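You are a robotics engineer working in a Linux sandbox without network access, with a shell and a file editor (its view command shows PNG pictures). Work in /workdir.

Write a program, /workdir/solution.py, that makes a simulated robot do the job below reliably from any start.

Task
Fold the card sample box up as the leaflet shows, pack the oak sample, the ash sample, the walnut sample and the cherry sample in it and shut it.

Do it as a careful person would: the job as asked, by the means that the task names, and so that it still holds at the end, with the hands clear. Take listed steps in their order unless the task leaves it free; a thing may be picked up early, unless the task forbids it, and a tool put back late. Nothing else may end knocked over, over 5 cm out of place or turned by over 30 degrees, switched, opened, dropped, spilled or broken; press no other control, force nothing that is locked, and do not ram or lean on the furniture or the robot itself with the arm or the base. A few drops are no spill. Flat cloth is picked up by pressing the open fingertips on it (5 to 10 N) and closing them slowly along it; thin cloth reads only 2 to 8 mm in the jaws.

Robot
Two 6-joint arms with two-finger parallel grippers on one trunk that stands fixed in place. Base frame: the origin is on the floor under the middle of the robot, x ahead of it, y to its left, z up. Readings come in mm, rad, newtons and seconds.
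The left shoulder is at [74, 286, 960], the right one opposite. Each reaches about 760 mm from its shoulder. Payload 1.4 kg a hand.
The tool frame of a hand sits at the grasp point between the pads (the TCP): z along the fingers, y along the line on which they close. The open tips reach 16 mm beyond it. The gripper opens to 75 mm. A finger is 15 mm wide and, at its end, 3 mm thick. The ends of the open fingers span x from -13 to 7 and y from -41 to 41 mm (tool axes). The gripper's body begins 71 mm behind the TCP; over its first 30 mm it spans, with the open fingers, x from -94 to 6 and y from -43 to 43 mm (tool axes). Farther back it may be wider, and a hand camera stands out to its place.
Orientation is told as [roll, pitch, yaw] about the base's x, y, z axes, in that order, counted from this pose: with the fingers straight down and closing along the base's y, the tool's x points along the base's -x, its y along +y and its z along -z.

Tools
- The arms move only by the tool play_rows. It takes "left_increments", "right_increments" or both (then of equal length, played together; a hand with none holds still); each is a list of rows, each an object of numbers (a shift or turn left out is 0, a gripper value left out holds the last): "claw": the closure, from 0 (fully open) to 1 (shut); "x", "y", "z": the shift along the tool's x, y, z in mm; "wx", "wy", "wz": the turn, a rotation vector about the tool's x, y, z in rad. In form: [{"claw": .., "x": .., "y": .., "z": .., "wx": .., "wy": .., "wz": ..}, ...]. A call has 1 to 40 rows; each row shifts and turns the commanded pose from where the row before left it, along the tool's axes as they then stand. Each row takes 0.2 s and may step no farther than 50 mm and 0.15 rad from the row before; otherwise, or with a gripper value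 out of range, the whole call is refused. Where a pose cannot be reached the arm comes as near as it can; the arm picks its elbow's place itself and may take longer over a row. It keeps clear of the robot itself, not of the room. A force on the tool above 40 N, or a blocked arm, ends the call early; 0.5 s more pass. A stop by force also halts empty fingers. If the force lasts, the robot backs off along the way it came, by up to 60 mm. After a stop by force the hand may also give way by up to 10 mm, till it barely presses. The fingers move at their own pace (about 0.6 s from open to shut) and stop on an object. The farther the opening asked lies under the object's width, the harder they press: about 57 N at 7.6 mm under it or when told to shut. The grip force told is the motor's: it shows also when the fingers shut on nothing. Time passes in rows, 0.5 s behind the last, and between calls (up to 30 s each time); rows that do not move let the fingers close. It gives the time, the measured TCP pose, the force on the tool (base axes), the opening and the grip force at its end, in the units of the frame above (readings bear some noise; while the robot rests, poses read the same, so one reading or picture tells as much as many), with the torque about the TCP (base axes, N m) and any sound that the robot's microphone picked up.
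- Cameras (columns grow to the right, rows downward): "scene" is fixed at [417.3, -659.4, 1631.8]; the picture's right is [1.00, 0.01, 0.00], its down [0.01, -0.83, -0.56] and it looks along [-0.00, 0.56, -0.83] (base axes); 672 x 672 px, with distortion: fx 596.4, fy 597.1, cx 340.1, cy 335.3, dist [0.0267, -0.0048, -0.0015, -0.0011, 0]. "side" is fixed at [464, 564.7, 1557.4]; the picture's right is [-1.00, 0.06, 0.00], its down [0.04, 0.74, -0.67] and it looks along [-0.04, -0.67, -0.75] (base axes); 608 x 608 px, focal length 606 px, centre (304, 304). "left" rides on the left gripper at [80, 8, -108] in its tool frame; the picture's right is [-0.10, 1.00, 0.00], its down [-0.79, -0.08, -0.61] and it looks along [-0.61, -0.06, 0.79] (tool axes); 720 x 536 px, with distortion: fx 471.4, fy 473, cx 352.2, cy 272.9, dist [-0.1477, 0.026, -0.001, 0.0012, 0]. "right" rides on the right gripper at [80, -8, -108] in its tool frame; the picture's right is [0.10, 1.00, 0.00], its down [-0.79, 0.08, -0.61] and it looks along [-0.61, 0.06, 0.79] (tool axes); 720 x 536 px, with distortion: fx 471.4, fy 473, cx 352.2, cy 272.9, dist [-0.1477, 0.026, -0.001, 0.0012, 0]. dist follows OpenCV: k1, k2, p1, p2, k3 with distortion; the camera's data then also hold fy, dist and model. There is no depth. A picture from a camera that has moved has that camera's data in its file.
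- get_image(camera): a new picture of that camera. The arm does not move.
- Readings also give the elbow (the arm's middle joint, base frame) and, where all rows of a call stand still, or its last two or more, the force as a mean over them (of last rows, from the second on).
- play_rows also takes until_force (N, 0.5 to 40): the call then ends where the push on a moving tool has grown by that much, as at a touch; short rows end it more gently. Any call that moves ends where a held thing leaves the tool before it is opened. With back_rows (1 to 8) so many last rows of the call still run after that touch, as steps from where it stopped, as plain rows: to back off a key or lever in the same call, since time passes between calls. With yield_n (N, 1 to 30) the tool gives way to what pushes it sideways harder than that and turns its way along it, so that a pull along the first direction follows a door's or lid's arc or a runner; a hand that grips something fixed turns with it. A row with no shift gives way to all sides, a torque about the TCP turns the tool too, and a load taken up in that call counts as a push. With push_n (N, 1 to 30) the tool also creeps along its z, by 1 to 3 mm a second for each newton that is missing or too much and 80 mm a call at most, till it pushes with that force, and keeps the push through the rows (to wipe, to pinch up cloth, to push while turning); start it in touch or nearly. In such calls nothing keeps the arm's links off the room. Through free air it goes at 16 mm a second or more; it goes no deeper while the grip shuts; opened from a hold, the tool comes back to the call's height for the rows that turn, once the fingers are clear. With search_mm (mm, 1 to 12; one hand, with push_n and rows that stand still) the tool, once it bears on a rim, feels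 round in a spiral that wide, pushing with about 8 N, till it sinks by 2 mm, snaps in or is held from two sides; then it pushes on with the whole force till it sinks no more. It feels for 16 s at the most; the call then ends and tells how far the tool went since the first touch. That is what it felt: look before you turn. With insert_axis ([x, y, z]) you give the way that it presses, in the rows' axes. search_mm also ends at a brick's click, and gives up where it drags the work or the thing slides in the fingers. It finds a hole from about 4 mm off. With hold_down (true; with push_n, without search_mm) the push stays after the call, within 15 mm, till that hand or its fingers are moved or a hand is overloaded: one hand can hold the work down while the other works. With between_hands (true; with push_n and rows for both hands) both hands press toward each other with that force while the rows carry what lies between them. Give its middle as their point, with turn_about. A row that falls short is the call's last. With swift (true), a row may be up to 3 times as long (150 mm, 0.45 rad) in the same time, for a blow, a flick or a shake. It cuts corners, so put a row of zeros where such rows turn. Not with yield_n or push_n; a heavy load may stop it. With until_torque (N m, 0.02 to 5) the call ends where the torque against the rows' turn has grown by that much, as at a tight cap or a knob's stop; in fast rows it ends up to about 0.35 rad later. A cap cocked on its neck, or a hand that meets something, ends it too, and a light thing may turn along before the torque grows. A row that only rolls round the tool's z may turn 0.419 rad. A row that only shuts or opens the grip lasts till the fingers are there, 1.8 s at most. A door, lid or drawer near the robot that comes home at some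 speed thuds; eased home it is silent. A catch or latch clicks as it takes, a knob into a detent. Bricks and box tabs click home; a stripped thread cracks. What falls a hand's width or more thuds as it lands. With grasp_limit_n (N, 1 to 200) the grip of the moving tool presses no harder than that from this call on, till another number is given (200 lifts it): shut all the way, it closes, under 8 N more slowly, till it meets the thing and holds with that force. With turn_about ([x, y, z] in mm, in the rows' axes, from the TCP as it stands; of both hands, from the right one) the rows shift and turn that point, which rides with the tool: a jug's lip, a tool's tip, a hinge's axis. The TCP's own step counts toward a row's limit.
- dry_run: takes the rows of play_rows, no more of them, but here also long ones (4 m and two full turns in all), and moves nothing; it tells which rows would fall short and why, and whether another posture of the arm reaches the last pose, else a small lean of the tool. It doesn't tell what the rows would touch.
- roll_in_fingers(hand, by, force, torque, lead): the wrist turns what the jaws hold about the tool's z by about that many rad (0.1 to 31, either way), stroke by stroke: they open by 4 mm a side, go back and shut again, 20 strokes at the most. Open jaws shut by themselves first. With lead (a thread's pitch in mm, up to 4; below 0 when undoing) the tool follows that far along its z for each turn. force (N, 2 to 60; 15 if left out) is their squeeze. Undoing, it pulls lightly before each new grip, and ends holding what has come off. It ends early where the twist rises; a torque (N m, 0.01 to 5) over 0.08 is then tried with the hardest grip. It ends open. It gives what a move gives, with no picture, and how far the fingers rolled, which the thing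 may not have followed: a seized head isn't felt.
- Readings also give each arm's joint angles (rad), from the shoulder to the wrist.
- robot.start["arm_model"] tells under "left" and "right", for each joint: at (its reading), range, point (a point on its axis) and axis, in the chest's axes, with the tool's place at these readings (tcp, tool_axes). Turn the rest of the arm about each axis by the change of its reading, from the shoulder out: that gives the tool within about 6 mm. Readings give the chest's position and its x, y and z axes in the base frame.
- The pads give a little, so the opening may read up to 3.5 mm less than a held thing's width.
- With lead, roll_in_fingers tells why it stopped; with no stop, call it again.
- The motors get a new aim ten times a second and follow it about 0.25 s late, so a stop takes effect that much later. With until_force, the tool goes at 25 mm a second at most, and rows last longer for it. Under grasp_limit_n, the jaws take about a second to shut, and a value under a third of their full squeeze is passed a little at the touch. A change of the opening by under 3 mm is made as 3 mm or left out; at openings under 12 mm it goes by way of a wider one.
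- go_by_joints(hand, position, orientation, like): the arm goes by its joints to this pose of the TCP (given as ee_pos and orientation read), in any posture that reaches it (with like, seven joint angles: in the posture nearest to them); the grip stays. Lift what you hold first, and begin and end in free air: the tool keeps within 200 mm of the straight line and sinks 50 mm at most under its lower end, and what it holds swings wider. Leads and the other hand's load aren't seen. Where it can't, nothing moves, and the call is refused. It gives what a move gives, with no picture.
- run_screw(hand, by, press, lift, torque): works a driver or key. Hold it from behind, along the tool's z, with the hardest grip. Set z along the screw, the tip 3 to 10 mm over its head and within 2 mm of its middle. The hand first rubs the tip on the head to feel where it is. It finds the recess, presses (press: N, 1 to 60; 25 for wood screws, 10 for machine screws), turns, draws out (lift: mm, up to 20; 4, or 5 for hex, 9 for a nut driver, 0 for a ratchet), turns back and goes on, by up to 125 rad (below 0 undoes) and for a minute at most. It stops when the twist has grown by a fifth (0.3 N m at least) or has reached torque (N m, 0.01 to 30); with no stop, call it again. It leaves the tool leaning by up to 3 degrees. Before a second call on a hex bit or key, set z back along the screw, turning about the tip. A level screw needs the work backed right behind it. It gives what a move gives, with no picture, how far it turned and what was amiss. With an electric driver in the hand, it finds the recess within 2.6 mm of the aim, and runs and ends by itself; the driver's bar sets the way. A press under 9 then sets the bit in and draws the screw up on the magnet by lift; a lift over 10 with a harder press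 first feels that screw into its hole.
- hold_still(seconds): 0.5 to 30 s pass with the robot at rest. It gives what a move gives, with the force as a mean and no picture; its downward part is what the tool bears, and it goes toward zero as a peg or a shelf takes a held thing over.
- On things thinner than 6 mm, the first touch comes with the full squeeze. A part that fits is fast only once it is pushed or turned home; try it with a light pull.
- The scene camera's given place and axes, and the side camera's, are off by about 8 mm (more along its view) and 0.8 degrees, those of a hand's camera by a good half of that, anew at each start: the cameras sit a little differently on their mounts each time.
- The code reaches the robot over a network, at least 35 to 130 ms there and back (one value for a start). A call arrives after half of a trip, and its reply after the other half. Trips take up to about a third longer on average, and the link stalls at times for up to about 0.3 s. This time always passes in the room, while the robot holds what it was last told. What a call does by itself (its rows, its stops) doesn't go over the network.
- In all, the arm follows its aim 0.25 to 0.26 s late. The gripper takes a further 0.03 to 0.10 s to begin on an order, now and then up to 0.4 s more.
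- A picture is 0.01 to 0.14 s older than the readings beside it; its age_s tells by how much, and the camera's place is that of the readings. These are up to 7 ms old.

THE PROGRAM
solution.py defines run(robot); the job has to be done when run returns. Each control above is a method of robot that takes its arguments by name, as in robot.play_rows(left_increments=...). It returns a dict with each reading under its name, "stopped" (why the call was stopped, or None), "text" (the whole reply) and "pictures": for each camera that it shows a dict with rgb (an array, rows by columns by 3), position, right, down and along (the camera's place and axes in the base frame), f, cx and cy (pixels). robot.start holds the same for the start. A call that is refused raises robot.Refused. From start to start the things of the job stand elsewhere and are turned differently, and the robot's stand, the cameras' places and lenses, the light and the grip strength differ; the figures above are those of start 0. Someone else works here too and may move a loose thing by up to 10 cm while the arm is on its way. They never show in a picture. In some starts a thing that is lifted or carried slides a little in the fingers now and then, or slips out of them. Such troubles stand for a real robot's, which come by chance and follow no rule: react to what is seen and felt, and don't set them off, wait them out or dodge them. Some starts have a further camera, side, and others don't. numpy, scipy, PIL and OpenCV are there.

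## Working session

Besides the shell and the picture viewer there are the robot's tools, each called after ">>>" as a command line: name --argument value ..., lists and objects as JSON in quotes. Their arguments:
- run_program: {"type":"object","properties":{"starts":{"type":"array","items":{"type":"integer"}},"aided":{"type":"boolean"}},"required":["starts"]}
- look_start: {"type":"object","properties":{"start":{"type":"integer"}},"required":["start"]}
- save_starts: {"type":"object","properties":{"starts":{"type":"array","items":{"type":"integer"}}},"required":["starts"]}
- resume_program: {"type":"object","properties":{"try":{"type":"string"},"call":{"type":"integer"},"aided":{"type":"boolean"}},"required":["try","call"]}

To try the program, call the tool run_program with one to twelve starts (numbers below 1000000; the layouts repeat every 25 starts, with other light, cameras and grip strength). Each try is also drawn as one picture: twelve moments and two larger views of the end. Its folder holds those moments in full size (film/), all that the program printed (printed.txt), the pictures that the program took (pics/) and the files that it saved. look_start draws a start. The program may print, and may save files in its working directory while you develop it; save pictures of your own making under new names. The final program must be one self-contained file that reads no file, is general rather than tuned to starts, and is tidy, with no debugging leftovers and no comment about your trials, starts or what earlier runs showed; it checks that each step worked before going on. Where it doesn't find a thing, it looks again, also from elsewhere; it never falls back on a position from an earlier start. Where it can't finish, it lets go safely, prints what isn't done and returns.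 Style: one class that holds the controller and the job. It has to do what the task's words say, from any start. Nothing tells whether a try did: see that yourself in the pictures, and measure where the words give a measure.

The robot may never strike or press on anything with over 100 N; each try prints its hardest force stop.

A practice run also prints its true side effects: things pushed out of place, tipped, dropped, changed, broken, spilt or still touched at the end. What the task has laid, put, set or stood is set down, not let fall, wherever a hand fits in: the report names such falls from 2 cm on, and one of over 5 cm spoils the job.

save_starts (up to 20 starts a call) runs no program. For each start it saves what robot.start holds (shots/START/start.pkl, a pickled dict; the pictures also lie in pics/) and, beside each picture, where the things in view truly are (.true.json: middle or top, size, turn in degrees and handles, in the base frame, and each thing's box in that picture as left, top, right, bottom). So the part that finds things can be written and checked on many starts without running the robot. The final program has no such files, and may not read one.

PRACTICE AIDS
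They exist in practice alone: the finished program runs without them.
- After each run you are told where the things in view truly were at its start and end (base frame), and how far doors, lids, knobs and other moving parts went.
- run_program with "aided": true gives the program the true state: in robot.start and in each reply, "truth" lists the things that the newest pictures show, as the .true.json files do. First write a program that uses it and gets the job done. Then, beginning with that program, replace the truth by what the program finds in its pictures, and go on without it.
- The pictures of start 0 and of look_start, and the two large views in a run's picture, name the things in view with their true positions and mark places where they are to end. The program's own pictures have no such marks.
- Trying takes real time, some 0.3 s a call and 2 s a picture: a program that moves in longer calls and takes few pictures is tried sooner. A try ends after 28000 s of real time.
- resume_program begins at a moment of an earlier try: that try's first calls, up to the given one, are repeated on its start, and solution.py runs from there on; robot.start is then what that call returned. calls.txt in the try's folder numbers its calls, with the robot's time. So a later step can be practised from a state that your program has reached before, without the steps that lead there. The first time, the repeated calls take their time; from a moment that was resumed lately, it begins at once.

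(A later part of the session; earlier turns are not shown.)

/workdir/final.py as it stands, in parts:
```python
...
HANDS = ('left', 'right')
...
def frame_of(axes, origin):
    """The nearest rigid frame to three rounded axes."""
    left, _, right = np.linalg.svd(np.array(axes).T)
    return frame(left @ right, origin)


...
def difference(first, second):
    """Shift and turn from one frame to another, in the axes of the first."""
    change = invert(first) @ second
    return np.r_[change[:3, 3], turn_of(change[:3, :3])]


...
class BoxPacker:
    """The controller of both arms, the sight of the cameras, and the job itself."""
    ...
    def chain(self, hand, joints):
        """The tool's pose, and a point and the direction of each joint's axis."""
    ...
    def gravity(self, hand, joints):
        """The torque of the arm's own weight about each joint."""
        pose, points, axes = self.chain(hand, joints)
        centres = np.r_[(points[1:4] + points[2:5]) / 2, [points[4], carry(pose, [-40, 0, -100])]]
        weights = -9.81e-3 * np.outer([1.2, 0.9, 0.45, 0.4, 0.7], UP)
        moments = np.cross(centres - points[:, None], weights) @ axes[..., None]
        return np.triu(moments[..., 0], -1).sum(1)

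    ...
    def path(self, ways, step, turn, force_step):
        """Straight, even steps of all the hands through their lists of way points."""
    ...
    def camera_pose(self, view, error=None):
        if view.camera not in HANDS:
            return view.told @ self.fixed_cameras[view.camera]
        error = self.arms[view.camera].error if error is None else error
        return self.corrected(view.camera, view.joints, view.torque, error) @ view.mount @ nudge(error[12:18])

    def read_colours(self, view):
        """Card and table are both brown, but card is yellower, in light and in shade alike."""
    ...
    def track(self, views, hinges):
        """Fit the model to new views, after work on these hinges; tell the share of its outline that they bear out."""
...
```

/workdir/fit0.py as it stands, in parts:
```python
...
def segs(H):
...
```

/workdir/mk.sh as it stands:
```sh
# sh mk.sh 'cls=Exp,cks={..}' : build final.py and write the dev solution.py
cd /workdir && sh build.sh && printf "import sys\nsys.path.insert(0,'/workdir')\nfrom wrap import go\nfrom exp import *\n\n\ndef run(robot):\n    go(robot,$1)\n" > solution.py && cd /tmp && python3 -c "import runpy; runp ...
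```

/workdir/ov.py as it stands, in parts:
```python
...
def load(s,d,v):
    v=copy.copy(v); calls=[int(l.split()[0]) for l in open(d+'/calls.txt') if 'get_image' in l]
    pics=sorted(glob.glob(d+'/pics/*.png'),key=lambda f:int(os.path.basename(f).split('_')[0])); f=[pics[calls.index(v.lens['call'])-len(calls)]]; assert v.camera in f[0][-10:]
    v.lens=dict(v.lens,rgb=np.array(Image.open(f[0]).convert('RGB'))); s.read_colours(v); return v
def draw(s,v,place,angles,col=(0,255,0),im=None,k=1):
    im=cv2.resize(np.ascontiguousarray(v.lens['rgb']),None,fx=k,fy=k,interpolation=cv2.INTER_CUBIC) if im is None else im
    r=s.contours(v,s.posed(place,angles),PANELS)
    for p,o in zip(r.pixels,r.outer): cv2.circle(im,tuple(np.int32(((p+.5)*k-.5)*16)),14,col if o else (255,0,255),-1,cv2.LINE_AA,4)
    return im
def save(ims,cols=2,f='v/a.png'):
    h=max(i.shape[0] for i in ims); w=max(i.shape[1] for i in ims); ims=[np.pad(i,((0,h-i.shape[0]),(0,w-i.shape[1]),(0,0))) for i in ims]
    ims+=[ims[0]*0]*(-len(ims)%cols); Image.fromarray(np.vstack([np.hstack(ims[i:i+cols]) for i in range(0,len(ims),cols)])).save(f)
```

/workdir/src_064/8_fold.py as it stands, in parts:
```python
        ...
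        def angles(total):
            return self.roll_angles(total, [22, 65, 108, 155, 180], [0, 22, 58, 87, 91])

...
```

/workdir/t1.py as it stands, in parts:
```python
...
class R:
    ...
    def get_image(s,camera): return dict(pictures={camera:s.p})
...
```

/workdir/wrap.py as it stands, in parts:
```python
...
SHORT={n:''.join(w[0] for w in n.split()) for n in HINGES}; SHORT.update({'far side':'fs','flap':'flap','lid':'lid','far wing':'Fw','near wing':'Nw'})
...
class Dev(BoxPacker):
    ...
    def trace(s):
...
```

View /workdir/v/a.png

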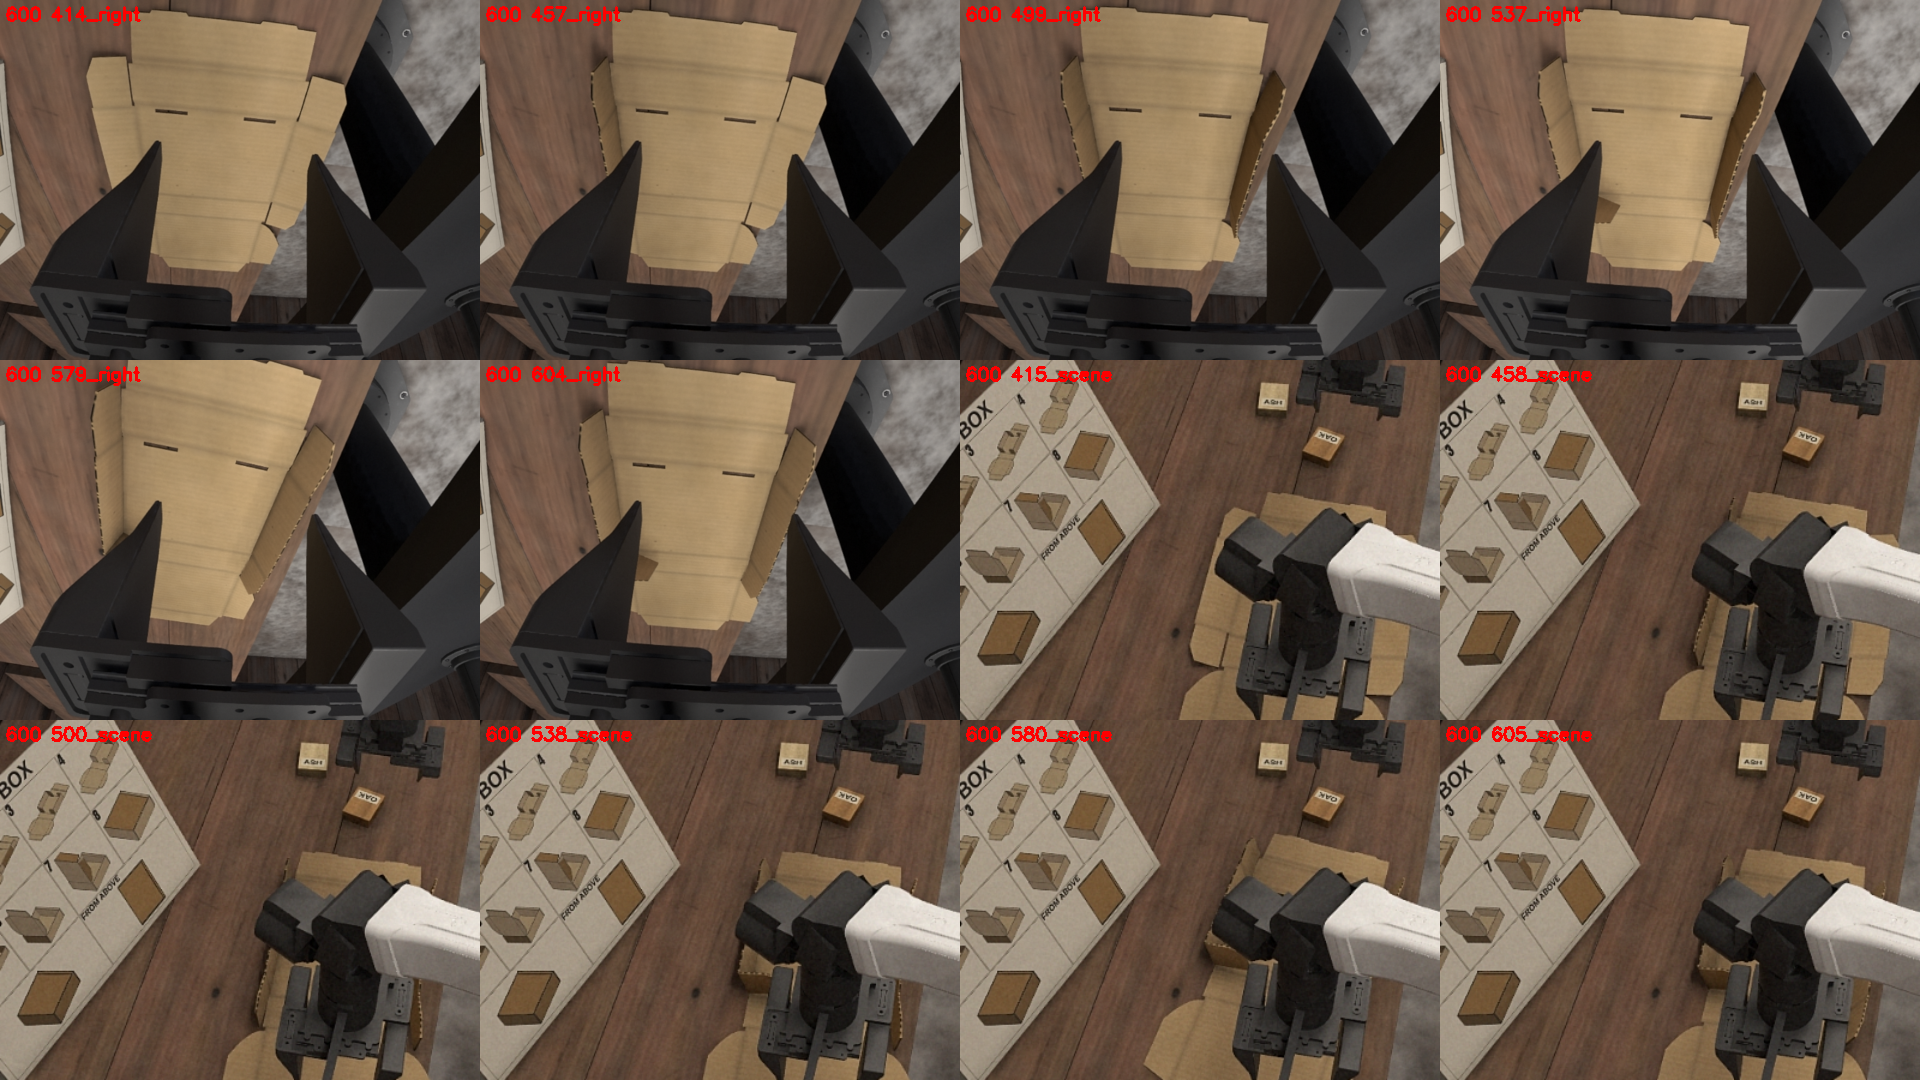

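```bash
cd /workdir && cat exp.py | head -40; sh mk.sh "vision=True,stop='front ear'" && cat solution.py
```

```text
from wrap import *


class Look(Dev):
    def finish(s):
        for hand in HANDS: s.resync(hand)
        s.place=np.array([0.,0,0]); 
        for lo in LOOKOUTS+[(170,500,200),(130,560,230)]:
            ok=[s.reaches(h,s.lookout(h,*lo)) for h in HANDS]
            try: vs=s.look_out(lo)
            except Exception as e: print(lo,ok,'EXC',str(e)[:100]); s.back_off(); continue
            r=[s.locate([v],np.array([450,0]),(200,360),range(0,360,6)) for v in vs]
            print(lo,ok,[(v.camera,I(p),round(float(sc),2)) for v,(p,sc) in zip(vs,r)],[I(s.reading[h+'_elbow']) for h in HANDS])
        s.look_out(LOOKOUTS[0])


class OneCam(Dev):
    def __init__(s,robot,ck=None):
        super().__init__(robot,ck)
        if s.st in (216,205): s.fixed_cameras.pop('side',None)


class Redo(Dev):
    def __init__(s,robot,ck=None):
        super().__init__(robot,ck)
        if ck and '/076_' in ck: s.skip-=1


class Nudge(Dev):
    """force a slide with the lid laid down again"""
    def lay_lid(s,a):
        super().lay_lid(a)
        if s.st%4==1 and not a: s.home=s.home+(0,-20*s.mirror,0); s.tight=1
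    def fold_flap(s,top):
        super().fold_flap(top)
        if s.st%4==2 and top==110: s.tight=1
    tight=0
    def bring_home(s,tolerance=(12,30,6),flap=None):
        if s.tight: s.tight=0; s.slide(0); s.look()
        super().bring_home(tolerance,flap)
ok
import sys
sys.path.insert(0,'/workdir')
from wrap import go
from exp import *


def run(robot):
    go(robot,vision=True,stop='front ear')
```

>>> run_program --starts '[600]' --aided true

```text
start 600: the program ran to its end; ended at 858 s after 512 calls; force stops 0; side effects: none; picture: runs/084_start600/film.png
truly, at the start (base frame, mm): card sample box middle [395.0, -117.0, 741.0], turned -24.0 degrees; oak sample middle [530.0, -312.0, 748.0], turned 42.0 degrees; card sample box inside top [396.0, -116.0, 743.0], turned -24.0 degrees; ash sample middle [514.0, -468.0, 748.0], turned -172.0 degrees; walnut sample middle [365.0, 234.0, 748.0], turned -86.0 degrees; cherry sample middle [460.0, 254.0, 748.0], turned -89.0 degrees; card sample box left back ear middle [329.0, 21.0, 741.0], turned to 0.0 degrees (shut 90.0, open 0.0); card sample box left lid wing middle [379.0, 108.0, 741.0], turned to 0.0 degrees (shut 90.0, open 0.0); card sample box left side middle [289.0, -71.0, 741.0], turned to 0.0 degrees (shut 90.0, open 0.0); card sample box back wall middle [435.0, -25.0, 741.0], turned to -0.0 degrees (shut 90.0, open 0.0); card sample box lid middle [474.0, 62.0, 741.0], turned to 0.0 degrees (shut 90.0, open 0.0); card sample box left front ear middle [248.0, -165.0, 741.0], turned to -0.0 degrees (shut 90.0, open 0.0); card sample box lid flap middle [510.0, 146.0, 741.0], turned to 0.0 degrees (shut 90.0, open 0.0); card sample box front wall middle [354.0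, -210.0, 741.0], turned to -0.0 degrees (shut 90.0, open 0.0); card sample box right back ear middle [541.0, -72.0, 741.0], turned to 0.0 degrees (shut 90.0, open 0.0); card sample box wall top middle [343.0, -235.0, 741.0], turned to -0.0 degrees (shut 90.0, open 0.0)
truly, at the end (base frame, mm): card sample box middle [394.0, -113.0, 742.0], turned 4.0 degrees; oak sample middle [418.0, -388.0, 748.0], turned -14.0 degrees; card sample box inside top [393.0, -111.0, 743.0], turned 4.0 degrees; ash sample middle [514.0, -468.0, 748.0], turned -172.0 degrees; walnut sample middle [331.0, 434.0, 748.0], turned -64.0 degrees; cherry sample middle [421.0, 389.0, 748.0], turned -76.0 degrees; card sample box inner wall middle [406.0, -267.0, 742.0], turned to 0.0 degrees (shut 90.0, open 0.0); card sample box lid flap middle [371.0, 174.0, 741.0], turned to 0.0 degrees (shut 90.0, open 0.0); card sample box wall top middle [404.0, -240.0, 742.0], turned to -0.1 degrees (shut 90.0, open 0.0); card sample box left front ear middle [299.0, -222.0, 763.0], turned to -8.2 degrees (shut 90.0, open 0.0); card sample box front wall middle [401.0, -213.0, 742.0], turned to 0.0 degrees (shut 90.0, open 0.0); card sample box lid middle [378.0, 83.0, 741.0], turned to -0.0 degrees (shut 90.0, open 0.0); card sample box right front ear middle [502.0, -207.0, 764.0], turned to -3.5 degrees (shut 90.0, open 0.0); card sample box left lid wing middle [274.0, 78.0, 747.0], turned to 16.4 degrees (shut 90.0, open 0.0); card sample box right lid wing middle [483.0, 94.0, 742.0], turned to 0.0 degrees (shut 90.0, open 0.0); card sample box left side middle [295.0, -120.0, 765.0], turned to 72.2 degrees (shut 90.0, open 0.0)
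truly, parts that move: card sample box left back ear turns from 90 (shut) to 0 (open) degrees: 0 at the start, -24.4 to 155.9 on the way, 82.2 at the end; card sample box left lid wing turns from 90 (shut) to 0 (open) degrees: 0 at the start, 0 to 42.7 on the way, 16.4 at the end; card sample box left side turns from 90 (shut) to 0 (open) degrees: 0 at the start, 0 to 145.3 on the way, 72.2 at the end; card sample box back wall turns from 90 (shut) to 0 (open) degrees: -0 at the start, -0 to -0 on the way, 0 at the end; card sample box lid turns from 90 (shut) to 0 (open) degrees: 0 at the start, 0 to 0 on the way, -0 at the end; card sample box left front ear turns from 90 (shut) to 0 (open) degrees: -0 at the start, -24.4 to -0 on the way, -8.2 at the end; card sample box lid flap turns from 90 (shut) to 0 (open) degrees: 0 at the start, 0 to 0.1 on the way, 0 at the end; card sample box front wall turns from 90 (shut) to 0 (open) degrees: -0 at the start, -0 to 0.1 on the way, 0 at the end
folding the near back ear in
```

```bash
cd /workdir && cp final_083.py solution.py; cat runs/084_start600/log.txt | cut -c1-260; cat runs/084_start600/steps.txt
```

```text
calib place err [-1.3 -0.8  0.1] | l n9 res [0.4 1.3 0.4] cam [ 5.3 -6.8  6.8] | r n15 res [0.4 0.3 0.3] cam [-0.4 -0.4 -9.9]
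edge trusted ['scene', 'side'] 4
edge 259 home [418,-115,93]
samples err ['[0,0,1]', '[1,1,-1]', '[1,0,0]', '[3,3,-1]']
  S 98 oak 0.95 err [1,3,0] moved [1,3] True
  S 100 oak 0.92 err [1,3,0] moved [0,0] True
samples err ['[0,-1,-1]']
  S 125 cherry 0.93 err [1,0,-1] moved [0,-1] True
  S 127 cherry 0.91 err [0,0,-1] moved [-1,0] True
samples err ['[2,5,1]']
  S 149 walnut 0.91 err [1,0,-1] moved [-2,-3] True
  S 151 walnut 0.85 err [1,-1,-1] moved [0,-1] True
samples err ['[2,2,0]']
202 slide> [3,2,-4]  | 
calib place err [-0.8 -1.   0.1] | l n18 res [0.6 0.8 0.5] cam [ 5.5 -6.6  6.8] | r n24 res [0.3 0.3 0.4] cam [-0.6 -0.7 -9.8]
edge trusted ['scene', 'side'] 4
samples err ['[-1,1,0]', '[0,4,1]', '[0,1,0]', '[0,3,0]']
282 pinch> [2,1,-4] ns=16 | 
304 pinch> [1,2,-3] Nw=16 | 
330 slide> [1,1,-1]  | 
351 pinch> [1,1,-1] fs=15 | 
395 fold_side> [1,0,-1] fs=82 ffe=-4 fbe=-4 | 
436 fold_side> [5,-2,2] ns=81 nfe=-8 nbe=-8 | 
473 fold_ear> [4,-2,2] fs=71 fbe=84 | 
512 fold_ear> [3,1,2] ns=72 nbe=82 | 
stop
calls 512 real 1015 s cpu 80 s
90 survey 187s
123 moving the oak sample out of the way 256s
147 moving the cherry sample out of the way 290s
173 moving the walnut sample out of the way 327s
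202 sliding the box to its working place 385s
252 sighted 491s
282 creasing the near side 564s
304 creasing the near wing 607s
351 creasing the far side 702s
395 folding the far side up 791s
436 folding the near side up 872s
473 folding the far back ear in 944s
512 folding the near back ear in 1015s
```

```bash
cd /workdir && ./tr.sh 084 600 473 508 b | cut -c1-200; cat src/3_sight.py | sed -n 1,60p
```

```text
474 p[-10,-46,83] e[1,3,-5] F[0,1,-2] w[0,0,0] g39/0 p[-10,297,180] e[-3,1,-1] F[0,0,1] w[0,0,0] g75/0 [0,-1,0] fs=71 ffe=-4 fbe=84 ns=81 nfe=-8 nbe=-8
475 p[-10,-46,11] e[-3,2,-2] F[0,1,-3] w[0,0,0] g22/0 p[-10,297,180] e[-3,1,-1] F[0,0,1] w[0,0,0] g75/0 [0,0,0] 
476 p[-10,-46,3] e[1,1,3] F[1,1,-18] w[0,0,-12] g0/0 p[-10,297,180] e[-3,1,-1] F[0,0,1] w[0,0,0] g75/0 [-2,2,0] 
477 p[-9,-45,6] e[0,0,0] F[1,1,-18] w[0,0,-12] g0/0 p[-152,98,85] e[0,-3,-4] F[-1,-1,-2] w[0,0,0] g0/44 [-2,2,0] Nw=16
478 p[-9,-45,6] e[0,0,0] F[1,1,-18] w[0,0,-12] g0/0 p[-152,98,28] e[0,-3,-2] F[-1,-1,-2] w[0,0,0] g0/44 [-2,2,0] 
479 p[-9,-45,6] e[0,0,0] F[1,1,-18] w[0,0,-12] g0/0 p[-152,98,20] e[-1,-1,-3] F[0,-1,-2] w[0,0,0] g0/44 [-2,2,0] 
480 p[-9,-45,6] e[0,0,0] F[1,1,-18] w[0,0,-12] g0/0 p[-141,101,22] e[1,1,-3] F[0,2,3] w[0,1,2] g0/44 [-2,2,0] 
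481 p[-9,-45,6] e[0,0,0] F[1,1,-18] w[0,0,-12] g0/0 p[-141,101,22] e[0,2,-2] F[0,2,3] w[0,2,3] g0/44 [-2,2,0] 
482 p[-9,-45,6] e[0,0,0] F[1,1,-18] w[0,0,-12] g0/0 p[-141,101,22] e[0,1,0] F[0,2,4] w[0,2,3] g0/44 [-2,2,0] 
483 p[-9,-45,6] e[0,0,0] F[0,0,-11] w[0,0,-12] g0/0 p[-132,106,23] e[0,-1,1] F[0,2,5] w[0,1,3] g0/44 [-2,2,0] 
484 p[-9,-45,6] e[0,0,0] F[0,0,-11] w[0,0,-12] g0/0 p[-123,111,24] e[-2,-2,1] F[1,3,5] w[0,1,3] g0/43 [-2,2,0] 
485 p[-9,-45,6] e[0,0,0] F[0,0,-11] w[0,0,-12] g0/0 p[-116,114,25] e[-2,-1,2] F[1,2,3] w[1,2,3] g0/44 [-2,2,0] nbe=5
486 p[-9,-45,6] e[0,0,0] F[-1,0,-11] w[0,0,-12] g0/0 p[-109,116,27] e[1,-1,2] F[1,1,2] w[1,1,2] g0/44 [-2,2,0] ns=84 nbe=12
487 p[-9,-45,6] e[0,0,0] F[-1,0,-11] w[-1,0,-12] g0/0 p[-102,116,28] e[2,-1,1] F[1,2,3] w[1,1,2] g0/44 [-2,2,0] ns=89 nbe=15
488 p[-9,-45,6] e[0,0,0] F[-1,0,-11] w[-1,0,-12] g0/0 p[-96,117,29] e[2,-2,0] F[1,1,3] w[1,1,1] g0/44 [-2,2,0] ns=91 nbe=20
489 p[-9,-45,6] e[0,0,0] F[-1,0,-11] w[-1,0,-12] g0/0 p[-89,114,30] e[2,-1,-1] F[1,1,3] w[1,1,2] g0/44 [-2,2,0] nbe=28
490 p[-9,-45,6] e[0,0,0] F[-1,0,-11] w[-1,0,-12] g0/0 p[-81,112,31] e[0,1,0] F[1,1,2] w[1,1,2] g0/44 [-2,2,0] ns=93 nbe=32
491 p[-9,-45,6] e[0,0,0] F[-1,0,-11] w[-1,1,-12] g0/0 p[-75,108,32] e[0,1,0] F[0,0,1] w[1,1,2] g0/44 [-2,2,0] nbe=40
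492 p[-9,-45,6] e[0,0,0] F[-1,1,-11] w[0,1,-12] g0/0 p[-70,104,33] e[-2,1,0] F[1,1,2] w[1,0,2] g0/44 [-2,2,0] nbe=48
493 p[-9,-45,6] e[0,0,0] F[0,1,-11] w[0,1,-12] g0/0 p[-66,99,33] e[-1,2,0] F[0,0,1] w[1,0,2] g0/44 [-2,2,0] ns=91 nbe=56
494 p[-9,-45,6] e[0,0,0] F[0,1,-11] w[0,1,-12] g0/0 p[-62,94,34] e[-1,0,1] F[0,-1,0] w[1,0,1] g0/44 [-2,2,0] nbe=67
495 p[-9,-45,6] e[0,0,0] F[0,1,-11] w[0,1,-12] g0/0 p[-58,86,34] e[-1,0,0] F[0,-1,-1] w[0,0,1] g0/43 [-2,2,0] nbe=82
496 p[-9,-45,6] e[0,0,0] F[0,1,-11] w[0,1,-12] g0/0 p[-56,78,35] e[-1,1,-1] F[0,0,0] w[0,0,1] g0/44 [-2,2,0] ns=89 nbe=95
497 p[-9,-45,6] e[-1,0,0] F[0,1,-11] w[0,1,-12] g0/0 p[-56,69,35] e[0,0,0] F[0,0,0] w[0,0,1] g0/44 [-2,2,0] ns=84 nbe=110
498 p[-9,-45,6] e[0,0,0] F[1,1,-11] w[0,1,-12] g0/0 p[-58,60,35] e[0,1,0] F[0,0,1] w[0,0,1] g0/44 [-2,2,0] ns=82 nbe=122
499 p[-9,-45,6] e[0,-1,0] F[1,1,-12] w[1,1,-12] g0/0 p[-62,52,34] e[0,-1,0] F[0,0,-1] w[0,0,1] g0/44 [-2,2,0] ns=75 nbe=132
500 p[-9,-45,6] e[0,0,0] F[1,1,-12] w[1,0,-12] g0/0 p[-69,44,34] e[0,2,-1] F[-1,-1,-1] w[0,0,1] g0/44 [-2,2,0] ns=73 nbe=143
501 p[-9,-45,6] e[0,0,0] F[1,0,-12] w[1,0,-12] g0/0 p[-77,38,32] e[1,-2,0] F[-1,-1,-2] w[-1,0,1] g0/44 [-2,2,0] nbe=156
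502 p[-9,-45,6] e[0,0,0] F[1,0,-12] w[1,0,-12] g0/0 p[-77,38,32] e[0,0,-1] F[-1,0,-1] w[-1,0,1] g0/44 [-2,2,0] 
503 p[-9,-45,6] e[0,0,0] F[1,0,-12] w[1,0,-12] g0/0 p[-63,97,88] e[1,1,-1] F[0,1,3] w[0,0,0] g0/43 [-2,2,0] nbe=82
504 p[-9,-45,6] e[0,0,0] F[1,0,-12] w[1,0,-12] g0/0 p[-10,297,180] e[2,-1,1] F[0,1,1] w[0,0,0] g0/44 [-2,2,0] 
505 p[-9,-45,6] e[0,0,0] F[1,0,-12] w[1,0,-12] g0/0 p[-10,297,180] e[2,-1,1] F[0,1,1] w[0,0,0] g75/0 [-2,2,0] 
506 p[-9,-45,86] e[0,1,-1] F[-1,0,3] w[0,0,0] g0/0 p[-10,297,180] e[2,-1,1] F[0,1,1] w[0,0,0] g75/0 [-2,2,0] 
507 p[-26,-173,180] e[1,-2,-4] F[-1,0,5] w[0,0,0] g0/0 p[-10,297,180] e[2,-1,1] F[0,1,1] w[0,0,0] g75/0 [-2,2,0] 
508 p[-26,-173,180] e[1,-2,-2] F[-1,0,4] w[0,0,0] g74/0 p[-10,297,180] e[2,-1,1] F[0,1,1] w[0,0,0] g75/0 [-2,2,0] 

    # ------------------------------------------------------------------ pictures

    def photo(self, camera):
        """A new picture with the best known pose of its camera, and maps of what its pixels show."""
        lens = self.robot.get_image(camera=camera)['pictures'][camera]
        view = SimpleNamespace(camera=camera, lens=lens)
        view.told = frame_of([lens['right'], lens['down'], lens['along']], lens['position'])
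        if camera in HANDS:
            view.joints = self.read_joints(camera)
            view.torque = self.gravity(camera, view.joints)
            view.mount = invert(self.chain(camera, view.joints)[0]) @ view.told
        view.pose = self.camera_pose(view)
        self.read_colours(view)
        return view

    def camera_pose(self, view, error=None):
        if view.camera not in HANDS:
            return view.told @ self.fixed_cameras[view.camera]
        error = self.arms[view.camera].error if error is None else error
        return self.corrected(view.camera, view.joints, view.torque, error) @ view.mount @ nudge(error[12:18])

    def read_colours(self, view):
        """Card and table are both brown, but card is yellower, in light and in shade alike."""
        blurred = cv2.GaussianBlur(view.lens['rgb'].astype(np.float32), (0, 0), 0.9)
        red, green, blue = np.log(blurred + 3).transpose(2, 0, 1)
        colour = np.dstack([2 * green - red - blue, red - blue, green])
        if view.camera not in self.table_colour:
            pixels = self.top_down(view, colour, self.grid((450, 0), (130, 520), 6)).reshape(-1, 3)
            brown = pixels[(pixels[:, 1] > 0.3) & (pixels[:, 2] > 3.6)]
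            self.table_colour[view.camera] = np.median(brown[brown[:, 0] < np.percentile(brown[:, 0], 15) + 0.11], 0)
        view.colour = colour - self.table_colour[view.camera]
        yellow, warmth, light = view.colour.transpose(2, 0, 1)
        view.brown = np.clip((warmth + 0.3) / 0.15, 0, 1) * np.clip((light + 1.7) / 0.4, 0, 1)
        view.card = view.brown * np.clip((yellow - 0.095) / 0.08, -1, 1)

    @staticmethod
    def project(view, points, pose=None):
        lens = view.lens
        x, y, z = np.moveaxis(carry(invert(view.pose if pose is None else pose), points), -1, 0)
        x, y = x / np.maximum(z, 1), y / np.maximum(z, 1)
        k1, k2, p1, p2, k3 = lens.get('dist', np.zeros(5))
        r2 = np.minimum(x * x + y * y, 2)
        scale = 1 + r2 * (k1 + r2 * (k2 + r2 * k3))
        column = x * scale + 2 * p1 * x * y + p2 * (r2 + 2 * x * x)
        row = y * scale + 2 * p2 * x * y + p1 * (r2 + 2 * y * y)
        return np.stack([lens['f'] * column + lens['cx'], lens.get('fy', lens['f']) * row + lens['cy']], -1)

    @staticmethod
    def grid(centre, reach, step, height=0):
        """Points of a level plane over the table, x along the rows and y along the columns."""
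        x, y = (middle + step * np.arange(-(half // step), half // step + 1) for middle, half in zip(centre, reach))
        return np.stack(np.meshgrid(x, y, [TABLE + height], indexing='ij'), -1)[:, :, 0]

    def top_down(self, view, image, grid):
        pixels = self.project(view, grid).astype(np.float32)
        return cv2.remap(image.astype(np.float32), pixels[..., 0], pixels[..., 1], cv2.INTER_LINEAR)

    # ------------------------------------------------------------------ seeing the box
```

```bash
cd /workdir && ls runs/084_start600/*.pkl | tr '\n' ' '; cat runs/083_start600/pics/536_left.json | head -c 900; echo; cat tv.py; cat ov.py
```

```text
runs/084_start600/ck_0090.pkl runs/084_start600/ck_0123.pkl runs/084_start600/ck_0147.pkl runs/084_start600/ck_0173.pkl runs/084_start600/ck_0202.pkl runs/084_start600/ck_0252.pkl runs/084_start600/ck_0282.pkl runs/084_start600/ck_0304.pkl runs/084_start600/ck_0351.pkl runs/084_start600/ck_0395.pkl runs/084_start600/ck_0436.pkl runs/084_start600/ck_0473.pkl runs/084_start600/ck_0512.pkl runs/084_start600/look_01.pkl runs/084_start600/look_02.pkl runs/084_start600/look_03.pkl runs/084_start600/look_04.pkl runs/084_start600/look_05.pkl runs/084_start600/look_06.pkl runs/084_start600/look_07.pkl runs/084_start600/look_08.pkl runs/084_start600/look_09.pkl runs/084_start600/sightings.pkl {"position": [359.2, 263.5, 1034.6], "right": [0.9964, -0.0638, 0.0548], "down": [-0.0841, -0.7198, 0.6891], "along": [-0.0045, -0.6912, -0.7227], "f": 471.4, "cx": 352.2, "cy": 272.9, "fy": 473.0, "dist": [-0.1477, 0.026, -0.001, 0.0012, 0], "model": "radial", "age_s": 0.027}
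from ds import *
ims=[]
for a in sys.argv[1:]:
    r,rest=a.split(':'); st,n=rest.split('/'); s,L,vs=get(f'runs/{r}_start{st}/look_{n}.pkl')
    H={'break_back':['back wall','lid'],'raise_back':['back wall','lid']}.get(L['act'],L['hinges']); s.track(vs,H); N=riding_on(H)
    print(a,'est',{SHORT[n]:round(x) for n,x in s.angles.items() if abs(x)>2},'true',{SHORT[n]:round(x) for n,x in L['true'][1].items() if abs(x)>2})
    for v in vs:
        k=2 if v.camera=='scene' else 1; im=draw(s,v,s.place,s.angles,k=k); c=(k*s.project(v,s.corners()[:60]).mean(0)).astype(int)
        ims.append(im[max(0,c[1]-230):,max(0,c[0]-250):][:460,:500])
save(ims,3)
"""helpers: load saved light views, draw overlays"""
import glob,pickle,sys,numpy as np,cv2
from wrap import *
from PIL import Image
def load(s,d,v):
    v=copy.copy(v); calls=[int(l.split()[0]) for l in open(d+'/calls.txt') if 'get_image' in l]
    pics=sorted(glob.glob(d+'/pics/*.png'),key=lambda f:int(os.path.basename(f).split('_')[0])); f=[pics[calls.index(v.lens['call'])-len(calls)]]; assert v.camera in f[0][-10:]
    v.lens=dict(v.lens,rgb=np.array(Image.open(f[0]).convert('RGB'))); s.read_colours(v); return v
def draw(s,v,place,angles,col=(0,255,0),im=None,k=1):
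    im=cv2.resize(np.ascontiguousarray(v.lens['rgb']),None,fx=k,fy=k,interpolation=cv2.INTER_CUBIC) if im is None else im
    r=s.contours(v,s.posed(place,angles),PANELS)
    for p,o in zip(r.pixels,r.outer): cv2.circle(im,tuple(np.int32(((p+.5)*k-.5)*16)),14,col if o else (255,0,255),-1,cv2.LINE_AA,4)
    return im
def save(ims,cols=2,f='v/a.png'):
    h=max(i.shape[0] for i in ims); w=max(i.shape[1] for i in ims); ims=[np.pad(i,((0,h-i.shape[0]),(0,w-i.shape[1]),(0,0))) for i in ims]
    ims+=[ims[0]*0]*(-len(ims)%cols); Image.fromarray(np.vstack([np.hstack(ims[i:i+cols]) for i in range(0,len(ims),cols)])).save(f)
```

```bash
cd /workdir && cat > r1.py <<'E'
from ov import *
import json
from scipy.optimize import least_squares
o=pickle.load(open('runs/084_start600/ck_0351.pkl','rb')); s=BoxPacker.__new__(BoxPacker); s.__dict__.update(o)
L=pickle.load(open('runs/084_start600/look_06.pkl','rb')); ref={v.camera:v for v in L['views']}
def view(n,cam):
    f='runs/083_start600/pics/%03d_%s'%(n,cam); lens=json.load(open(f+'.json')); lens['rgb']=np.array(Image.open(f+'.png').convert('RGB'))
    v=SimpleNamespace(camera=cam,lens=lens); v.told=frame_of([lens['right'],lens['down'],lens['along']],lens['position'])
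    if cam in HANDS:
        r=ref[cam]; v.mount=r.mount
        v.joints=least_squares(lambda q:difference(s.chain(cam,q)[0]@r.mount,v.told)*[1,1,1,100,100,100],r.joints).x; v.torque=s.gravity(cam,v.joints)
    v.pose=s.camera_pose(v); s.read_colours(v); return v
ims=[]
for n,H in ((413,['far side']),(456,['far side']),(498,['near side']),(536,['far back ear']),(578,['near back ear']),(603,[])):
    vs=[view(n+i,c) for i,c in enumerate(('left','right','scene','side'))]
    r=s.track(vs,H); print(n,'%.2f'%r,s.place,{SHORT[k]:round(a) for k,a in s.angles.items() if abs(a)>2})
    if n in(498,536,578): ims+=[draw(s,v,s.place,s.angles) for v in vs[:2]]
save(ims,2)
E
python3 r1.py
```

```text
413 0.96 [ 390.1 -112.5   92.2] {'fs': 12, 'ns': 15, 'Nw': 14}
456 0.95 [ 389.2 -113.9   92. ] {'fs': 83, 'ffe': -3, 'fbe': -4, 'ns': 15, 'Nw': 15}
498 0.94 [ 392.1 -115.4   94.1] {'fs': 83, 'ffe': -2, 'fbe': -4, 'ns': 82, 'nfe': -11, 'nbe': -11, 'Nw': 15}
536 0.95 [ 392.1 -115.    94.1] {'fs': 73, 'ffe': -3, 'fbe': 82, 'ns': 83, 'nfe': -11, 'nbe': -10, 'Nw': 15}
578 0.96 [ 409.9 -139.    85.1] {'fs': 73, 'ffe': -4, 'fbe': 82, 'ns': 66, 'nfe': -8, 'nbe': 3, 'Nw': 15}
603 0.96 [ 392.  -119.5   92.3] {'fs': 73, 'ffe': -3, 'fbe': 81, 'ns': 66, 'nfe': -8, 'nbe': 3, 'Nw': 15}
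```

View /workdir/v/a.png

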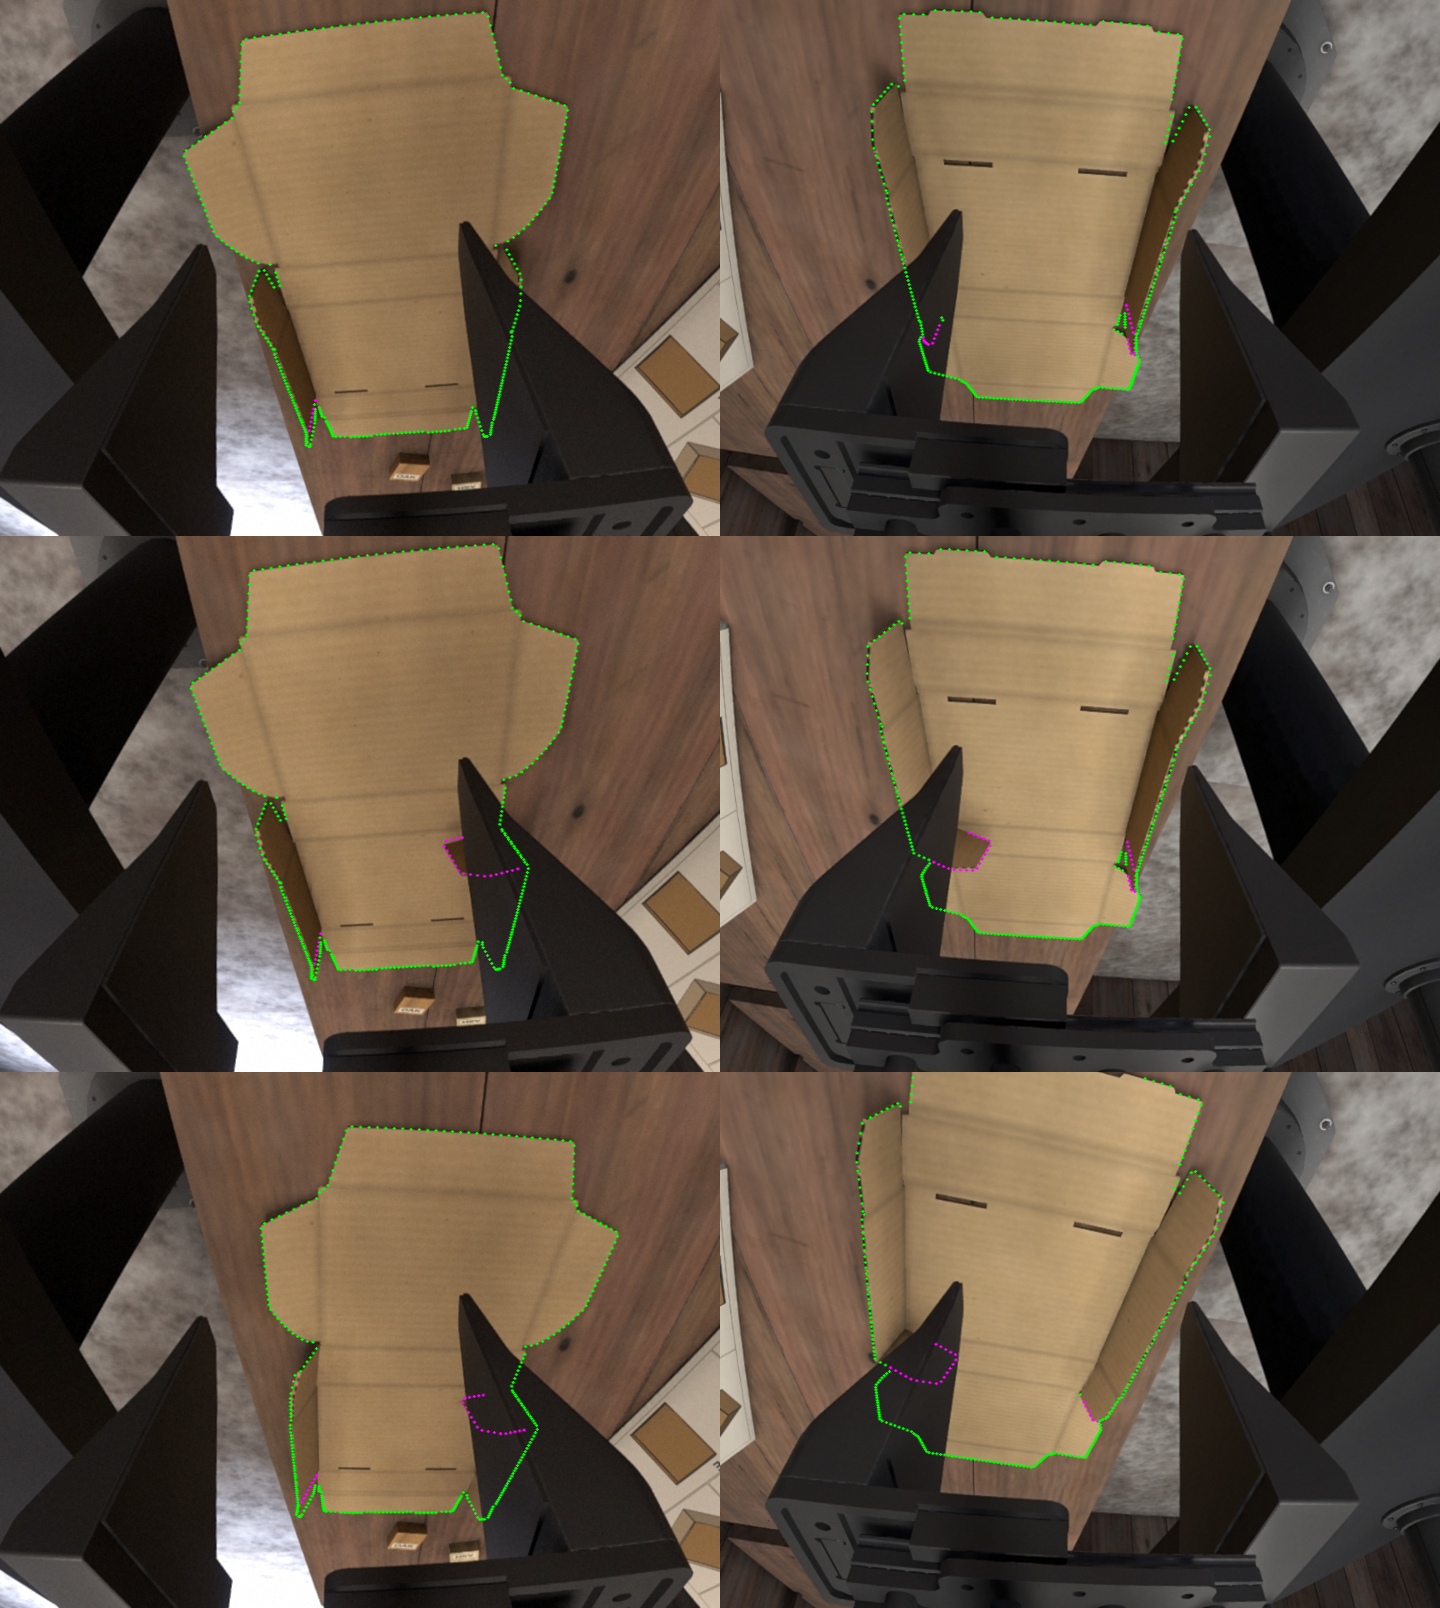

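```bash
cd /workdir && cat > solution.py <<'E'
import sys
sys.path.insert(0,'/workdir')
import wrap
def run(robot):
    for c in ('right','side','left'):
        r=robot.get_image(camera=c)
    print([(t['name'][16:],round(t['now'])) for t in r['truth'] if 'now' in t])
    print([(t['centre'],t['yaw'],t.get('tilt')) for t in r['truth'] if t['name']=='card sample box'])
    print({k:robot.start[k] for k in robot.start if 'ee_pos' in k or 'force' in k})
E
```

```text
(no output)
```

>>> resume_program --try "083_start600" --call 516 --aided true

```text
start 600: the program ran to its end; ended at 868 s after 3 calls; force stops 0; side effects: sample box is still touched; sample box left back ear is still touched; picture: runs/085_start600/film.png
truly, at the start (base frame, mm): card sample box middle [395.0, -117.0, 741.0], turned -24.0 degrees; oak sample middle [530.0, -312.0, 748.0], turned 42.0 degrees; card sample box inside top [396.0, -116.0, 743.0], turned -24.0 degrees; ash sample middle [514.0, -468.0, 748.0], turned -172.0 degrees; walnut sample middle [365.0, 234.0, 748.0], turned -86.0 degrees; cherry sample middle [460.0, 254.0, 748.0], turned -89.0 degrees; card sample box left back ear middle [329.0, 21.0, 741.0], turned to 0.0 degrees (shut 90.0, open 0.0); card sample box left lid wing middle [379.0, 108.0, 741.0], turned to 0.0 degrees (shut 90.0, open 0.0); card sample box left side middle [289.0, -71.0, 741.0], turned to 0.0 degrees (shut 90.0, open 0.0); card sample box back wall middle [435.0, -25.0, 741.0], turned to -0.0 degrees (shut 90.0, open 0.0); card sample box lid middle [474.0, 62.0, 741.0], turned to 0.0 degrees (shut 90.0, open 0.0); card sample box left front ear middle [248.0, -165.0, 741.0], turned to -0.0 degrees (shut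 90.0, open 0.0); card sample box lid flap middle [510.0, 146.0, 741.0], turned to 0.0 degrees (shut 90.0, open 0.0); card sample box front wall middle [354.0, -210.0, 741.0], turned to -0.0 degrees (shut 90.0, open 0.0); card sample box right back ear middle [541.0, -72.0, 741.0], turned to 0.0 degrees (shut 90.0, open 0.0); card sample box wall top middle [343.0, -235.0, 741.0], turned to -0.0 degrees (shut 90.0, open 0.0)
truly, at the end (base frame, mm): card sample box middle [392.0, -114.0, 742.0], turned 4.0 degrees; oak sample middle [421.0, -389.0, 748.0], turned -14.0 degrees; card sample box inside top [392.0, -112.0, 744.0], turned 4.0 degrees; ash sample middle [514.0, -468.0, 748.0], turned -172.0 degrees; walnut sample middle [333.0, 436.0, 748.0], turned -64.0 degrees; cherry sample middle [423.0, 390.0, 748.0], turned -76.0 degrees; card sample box left back ear middle [308.0, -21.0, 765.0], turned to 20.6 degrees (shut 90.0, open 0.0); card sample box front wall middle [399.0, -214.0, 742.0], turned to 0.5 degrees (shut 90.0, open 0.0); card sample box wall top middle [401.0, -242.0, 742.0], turned to -0.1 degrees (shut 90.0, open 0.0); card sample box left side middle [305.0, -120.0, 766.0], turned to 100.0 degrees (shut 90.0, open 0.0); card sample box left front ear middle [307.0, -222.0, 766.0], turned to -10.3 degrees (shut 90.0, open 0.0); card sample box left lid wing middle [274.0, 78.0, 747.0], turned to 16.1 degrees (shut 90.0, open 0.0); card sample box back wall middle [385.0, -13.0, 742.0], turned to -1.9 degrees (shut 90.0, open 0.0); card sample box inner wall middle [403.0, -268.0, 742.0], turned to 0.0 degrees (shut 90.0, open 0.0); card sample box lid middle [379.0, 82.0, 741.0], turned to 1.5 degrees (shut 90.0, open 0.0); card sample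 box right side middle [491.0, -107.0, 765.0], turned to 71.9 degrees (shut 90.0, open 0.0)
truly, parts that move: card sample box left back ear turns from 90 (shut) to 0 (open) degrees: 0 at the start, -27.5 to 20.6 on the way, 20.6 at the end; card sample box left lid wing turns from 90 (shut) to 0 (open) degrees: 0 at the start, 0 to 42.1 on the way, 16.1 at the end; card sample box left side turns from 90 (shut) to 0 (open) degrees: 0 at the start, 0 to 146.6 on the way, 100 at the end; card sample box back wall turns from 90 (shut) to 0 (open) degrees: -0 at the start, -1.9 to -0 on the way, -1.9 at the end; card sample box lid turns from 90 (shut) to 0 (open) degrees: 0 at the start, 0 to 1.5 on the way, 1.5 at the end; card sample box left front ear turns from 90 (shut) to 0 (open) degrees: -0 at the start, -27.6 to -0 on the way, -10.3 at the end; card sample box lid flap turns from 90 (shut) to 0 (open) degrees: 0 at the start, 0 to 0.1 on the way, 0 at the end; card sample box front wall turns from 90 (shut) to 0 (open) degrees: -0 at the start, -0 to 0.5 on the way, 0.5 at the end
[('left back ear', 21), ('front wall', 0), ('wall top', 0), ('left side', 100), ('left front ear', -10), ('left lid wing', 16), ('back wall', -2), ('inner wall', 0), ('lid', 2), ('right side', 72)]
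[([392.0, -114.0, 742.0], 4.0, 0)]
{'left_ee_pos': [296.0, -12.9, 784.3], 'left_ft_force': [-6.4, 3.2, 1.2], 'left_grasp_force': 0.0, 'right_ee_pos': [379.0, -165.2, 759.2], 'right_ft_force': [2.4, -0.8, 11.3], 'right_grasp_force': 0.1}
```

```bash
cd /workdir && cp final_083.py solution.py; ls -d runs/08[5]*; ls runs/085*/pics
```

```text
runs/085_start600
567_right.json
567_right.png
568_side.json
568_side.png
569_left.json
569_left.png
```

```bash
cd /workdir && cat > r2.py <<'E'
import re,glob,collections,sys
R=collections.defaultdict(list)
for f in sorted(glob.glob(sys.argv[1] if sys.argv[1:] else 'runs/0[678]*/trace.txt')):
    if int(f[5:8])<64: continue
    seg=[];segs=[]
    for l in open(f):
        if l.split()[1]=='fold_ear':
            p=l.split('|'); A={k:int(v) for k,v in re.findall(r'(\w+)=(-?\d+)',p[3])}; seg.append((int(l.split()[0]),A))
            if len(seg)>1 and seg[-1][0]-seg[-2][0]>1: segs.append(seg[:-1]); seg=seg[-1:]
        elif seg: segs.append(seg); seg=[]
    if seg: segs.append(seg)
    for seg in segs:
        ear=max(('fbe','nbe','ffe','nfe'),key=lambda e:max([A[e] for _,A in seg if e in A]or[0])-min([A[e] for _,A in seg if e in A]or[0]))
        side=ear[0]+'s'; v=[(A[side],A.get(ear,0)) for _,A in seg if side in A]
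        if v: R[ear].append((max(v),v[0][0],v[-1][0],max(e for _,e in v),f[5:].split('/')[0]))
for e,L in R.items():
    print(e,len(L),'max side hist',sorted(collections.Counter(x[0][0] for x in L).items()))
    print('  end side',sorted(collections.Counter(x[2] for x in L).items()))
    print('  worst',sorted(L)[-4:]); print('  unbent',[x for x in L if x[3]<120][:6])
E
python3 r2.py
```

```text
fbe 72 max side hist [(21, 1), (69, 2), (71, 2), (72, 6), (73, 1), (74, 2), (82, 1), (86, 1), (89, 2), (90, 11), (91, 18), (92, 14), (93, 4), (94, 4), (95, 2), (96, 1)]
  end side [(21, 1), (42, 1), (66, 2), (67, 3), (68, 6), (69, 2), (70, 12), (71, 13), (72, 19), (73, 10), (74, 2), (82, 1)]
  worst [((94, 33), 83, 70, 160, '068_start20'), ((95, 17), 82, 71, 157, '081_start503'), ((95, 22), 82, 68, 153, '082_start505'), ((96, 16), 82, 73, 154, '064_start8')]
  unbent [((69, 86), 69, 42, 86, '066_start27'), ((21, 78), 21, 21, 78, '066_start27'), ((82, 0), 82, 82, 0, '081_start505')]
nbe 64 max side hist [(69, 1), (71, 1), (73, 2), (74, 1), (76, 2), (88, 2), (89, 1), (90, 3), (91, 7), (92, 13), (93, 12), (94, 13), (95, 2), (96, 1), (98, 2), (100, 1)]
  end side [(68, 1), (69, 3), (70, 2), (71, 4), (72, 14), (73, 12), (74, 6), (75, 4), (76, 5), (77, 1), (78, 5), (79, 2), (80, 1), (81, 3), (82, 1)]
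  worst [((96, 38), 86, 75, 167, '066_start27'), ((98, 34), 83, 69, 165, '076_start210'), ((98, 37), 81, 76, 87, '076_start33'), ((100, 32), 85, 76, 68, '066_start10')]
  unbent [((100, 32), 85, 76, 68, '066_start10'), ((98, 37), 81, 76, 87, '076_start33')]
ffe 57 max side hist [(46, 1), (76, 1), (77, 1), (88, 3), (89, 3), (90, 16), (91, 13), (92, 19)]
  end side [(21, 1), (46, 1), (69, 3), (70, 10), (71, 13), (72, 13), (73, 11), (74, 5)]
  worst [((92, 39), 73, 74, 163, '068_start28'), ((92, 41), 72, 74, 161, '067_start27'), ((92, 41), 73, 72, 162, '081_start518'), ((92, 42), 71, 72, 163, '081_start503')]
  unbent [((76, 12), 42, 46, 21, '066_start27'), ((46, 6), 46, 21, 6, '066_start27')]
nfe 60 max side hist [(69, 1), (70, 1), (71, 1), (72, 1), (74, 1), (82, 2), (83, 1), (84, 10), (85, 11), (86, 17), (87, 7), (88, 4), (89, 3)]
  end side [(68, 6), (69, 2), (70, 9), (71, 11), (72, 19), (73, 3), (74, 4), (75, 3), (76, 2), (77, 1)]
  worst [((88, 105), 79, 76, 161, '066_start14'), ((89, 67), 81, 76, 162, '066_start16'), ((89, 102), 82, 77, 161, '066_start15'), ((89, 106), 81, 75, 161, '064_start4')]
  unbent []
```

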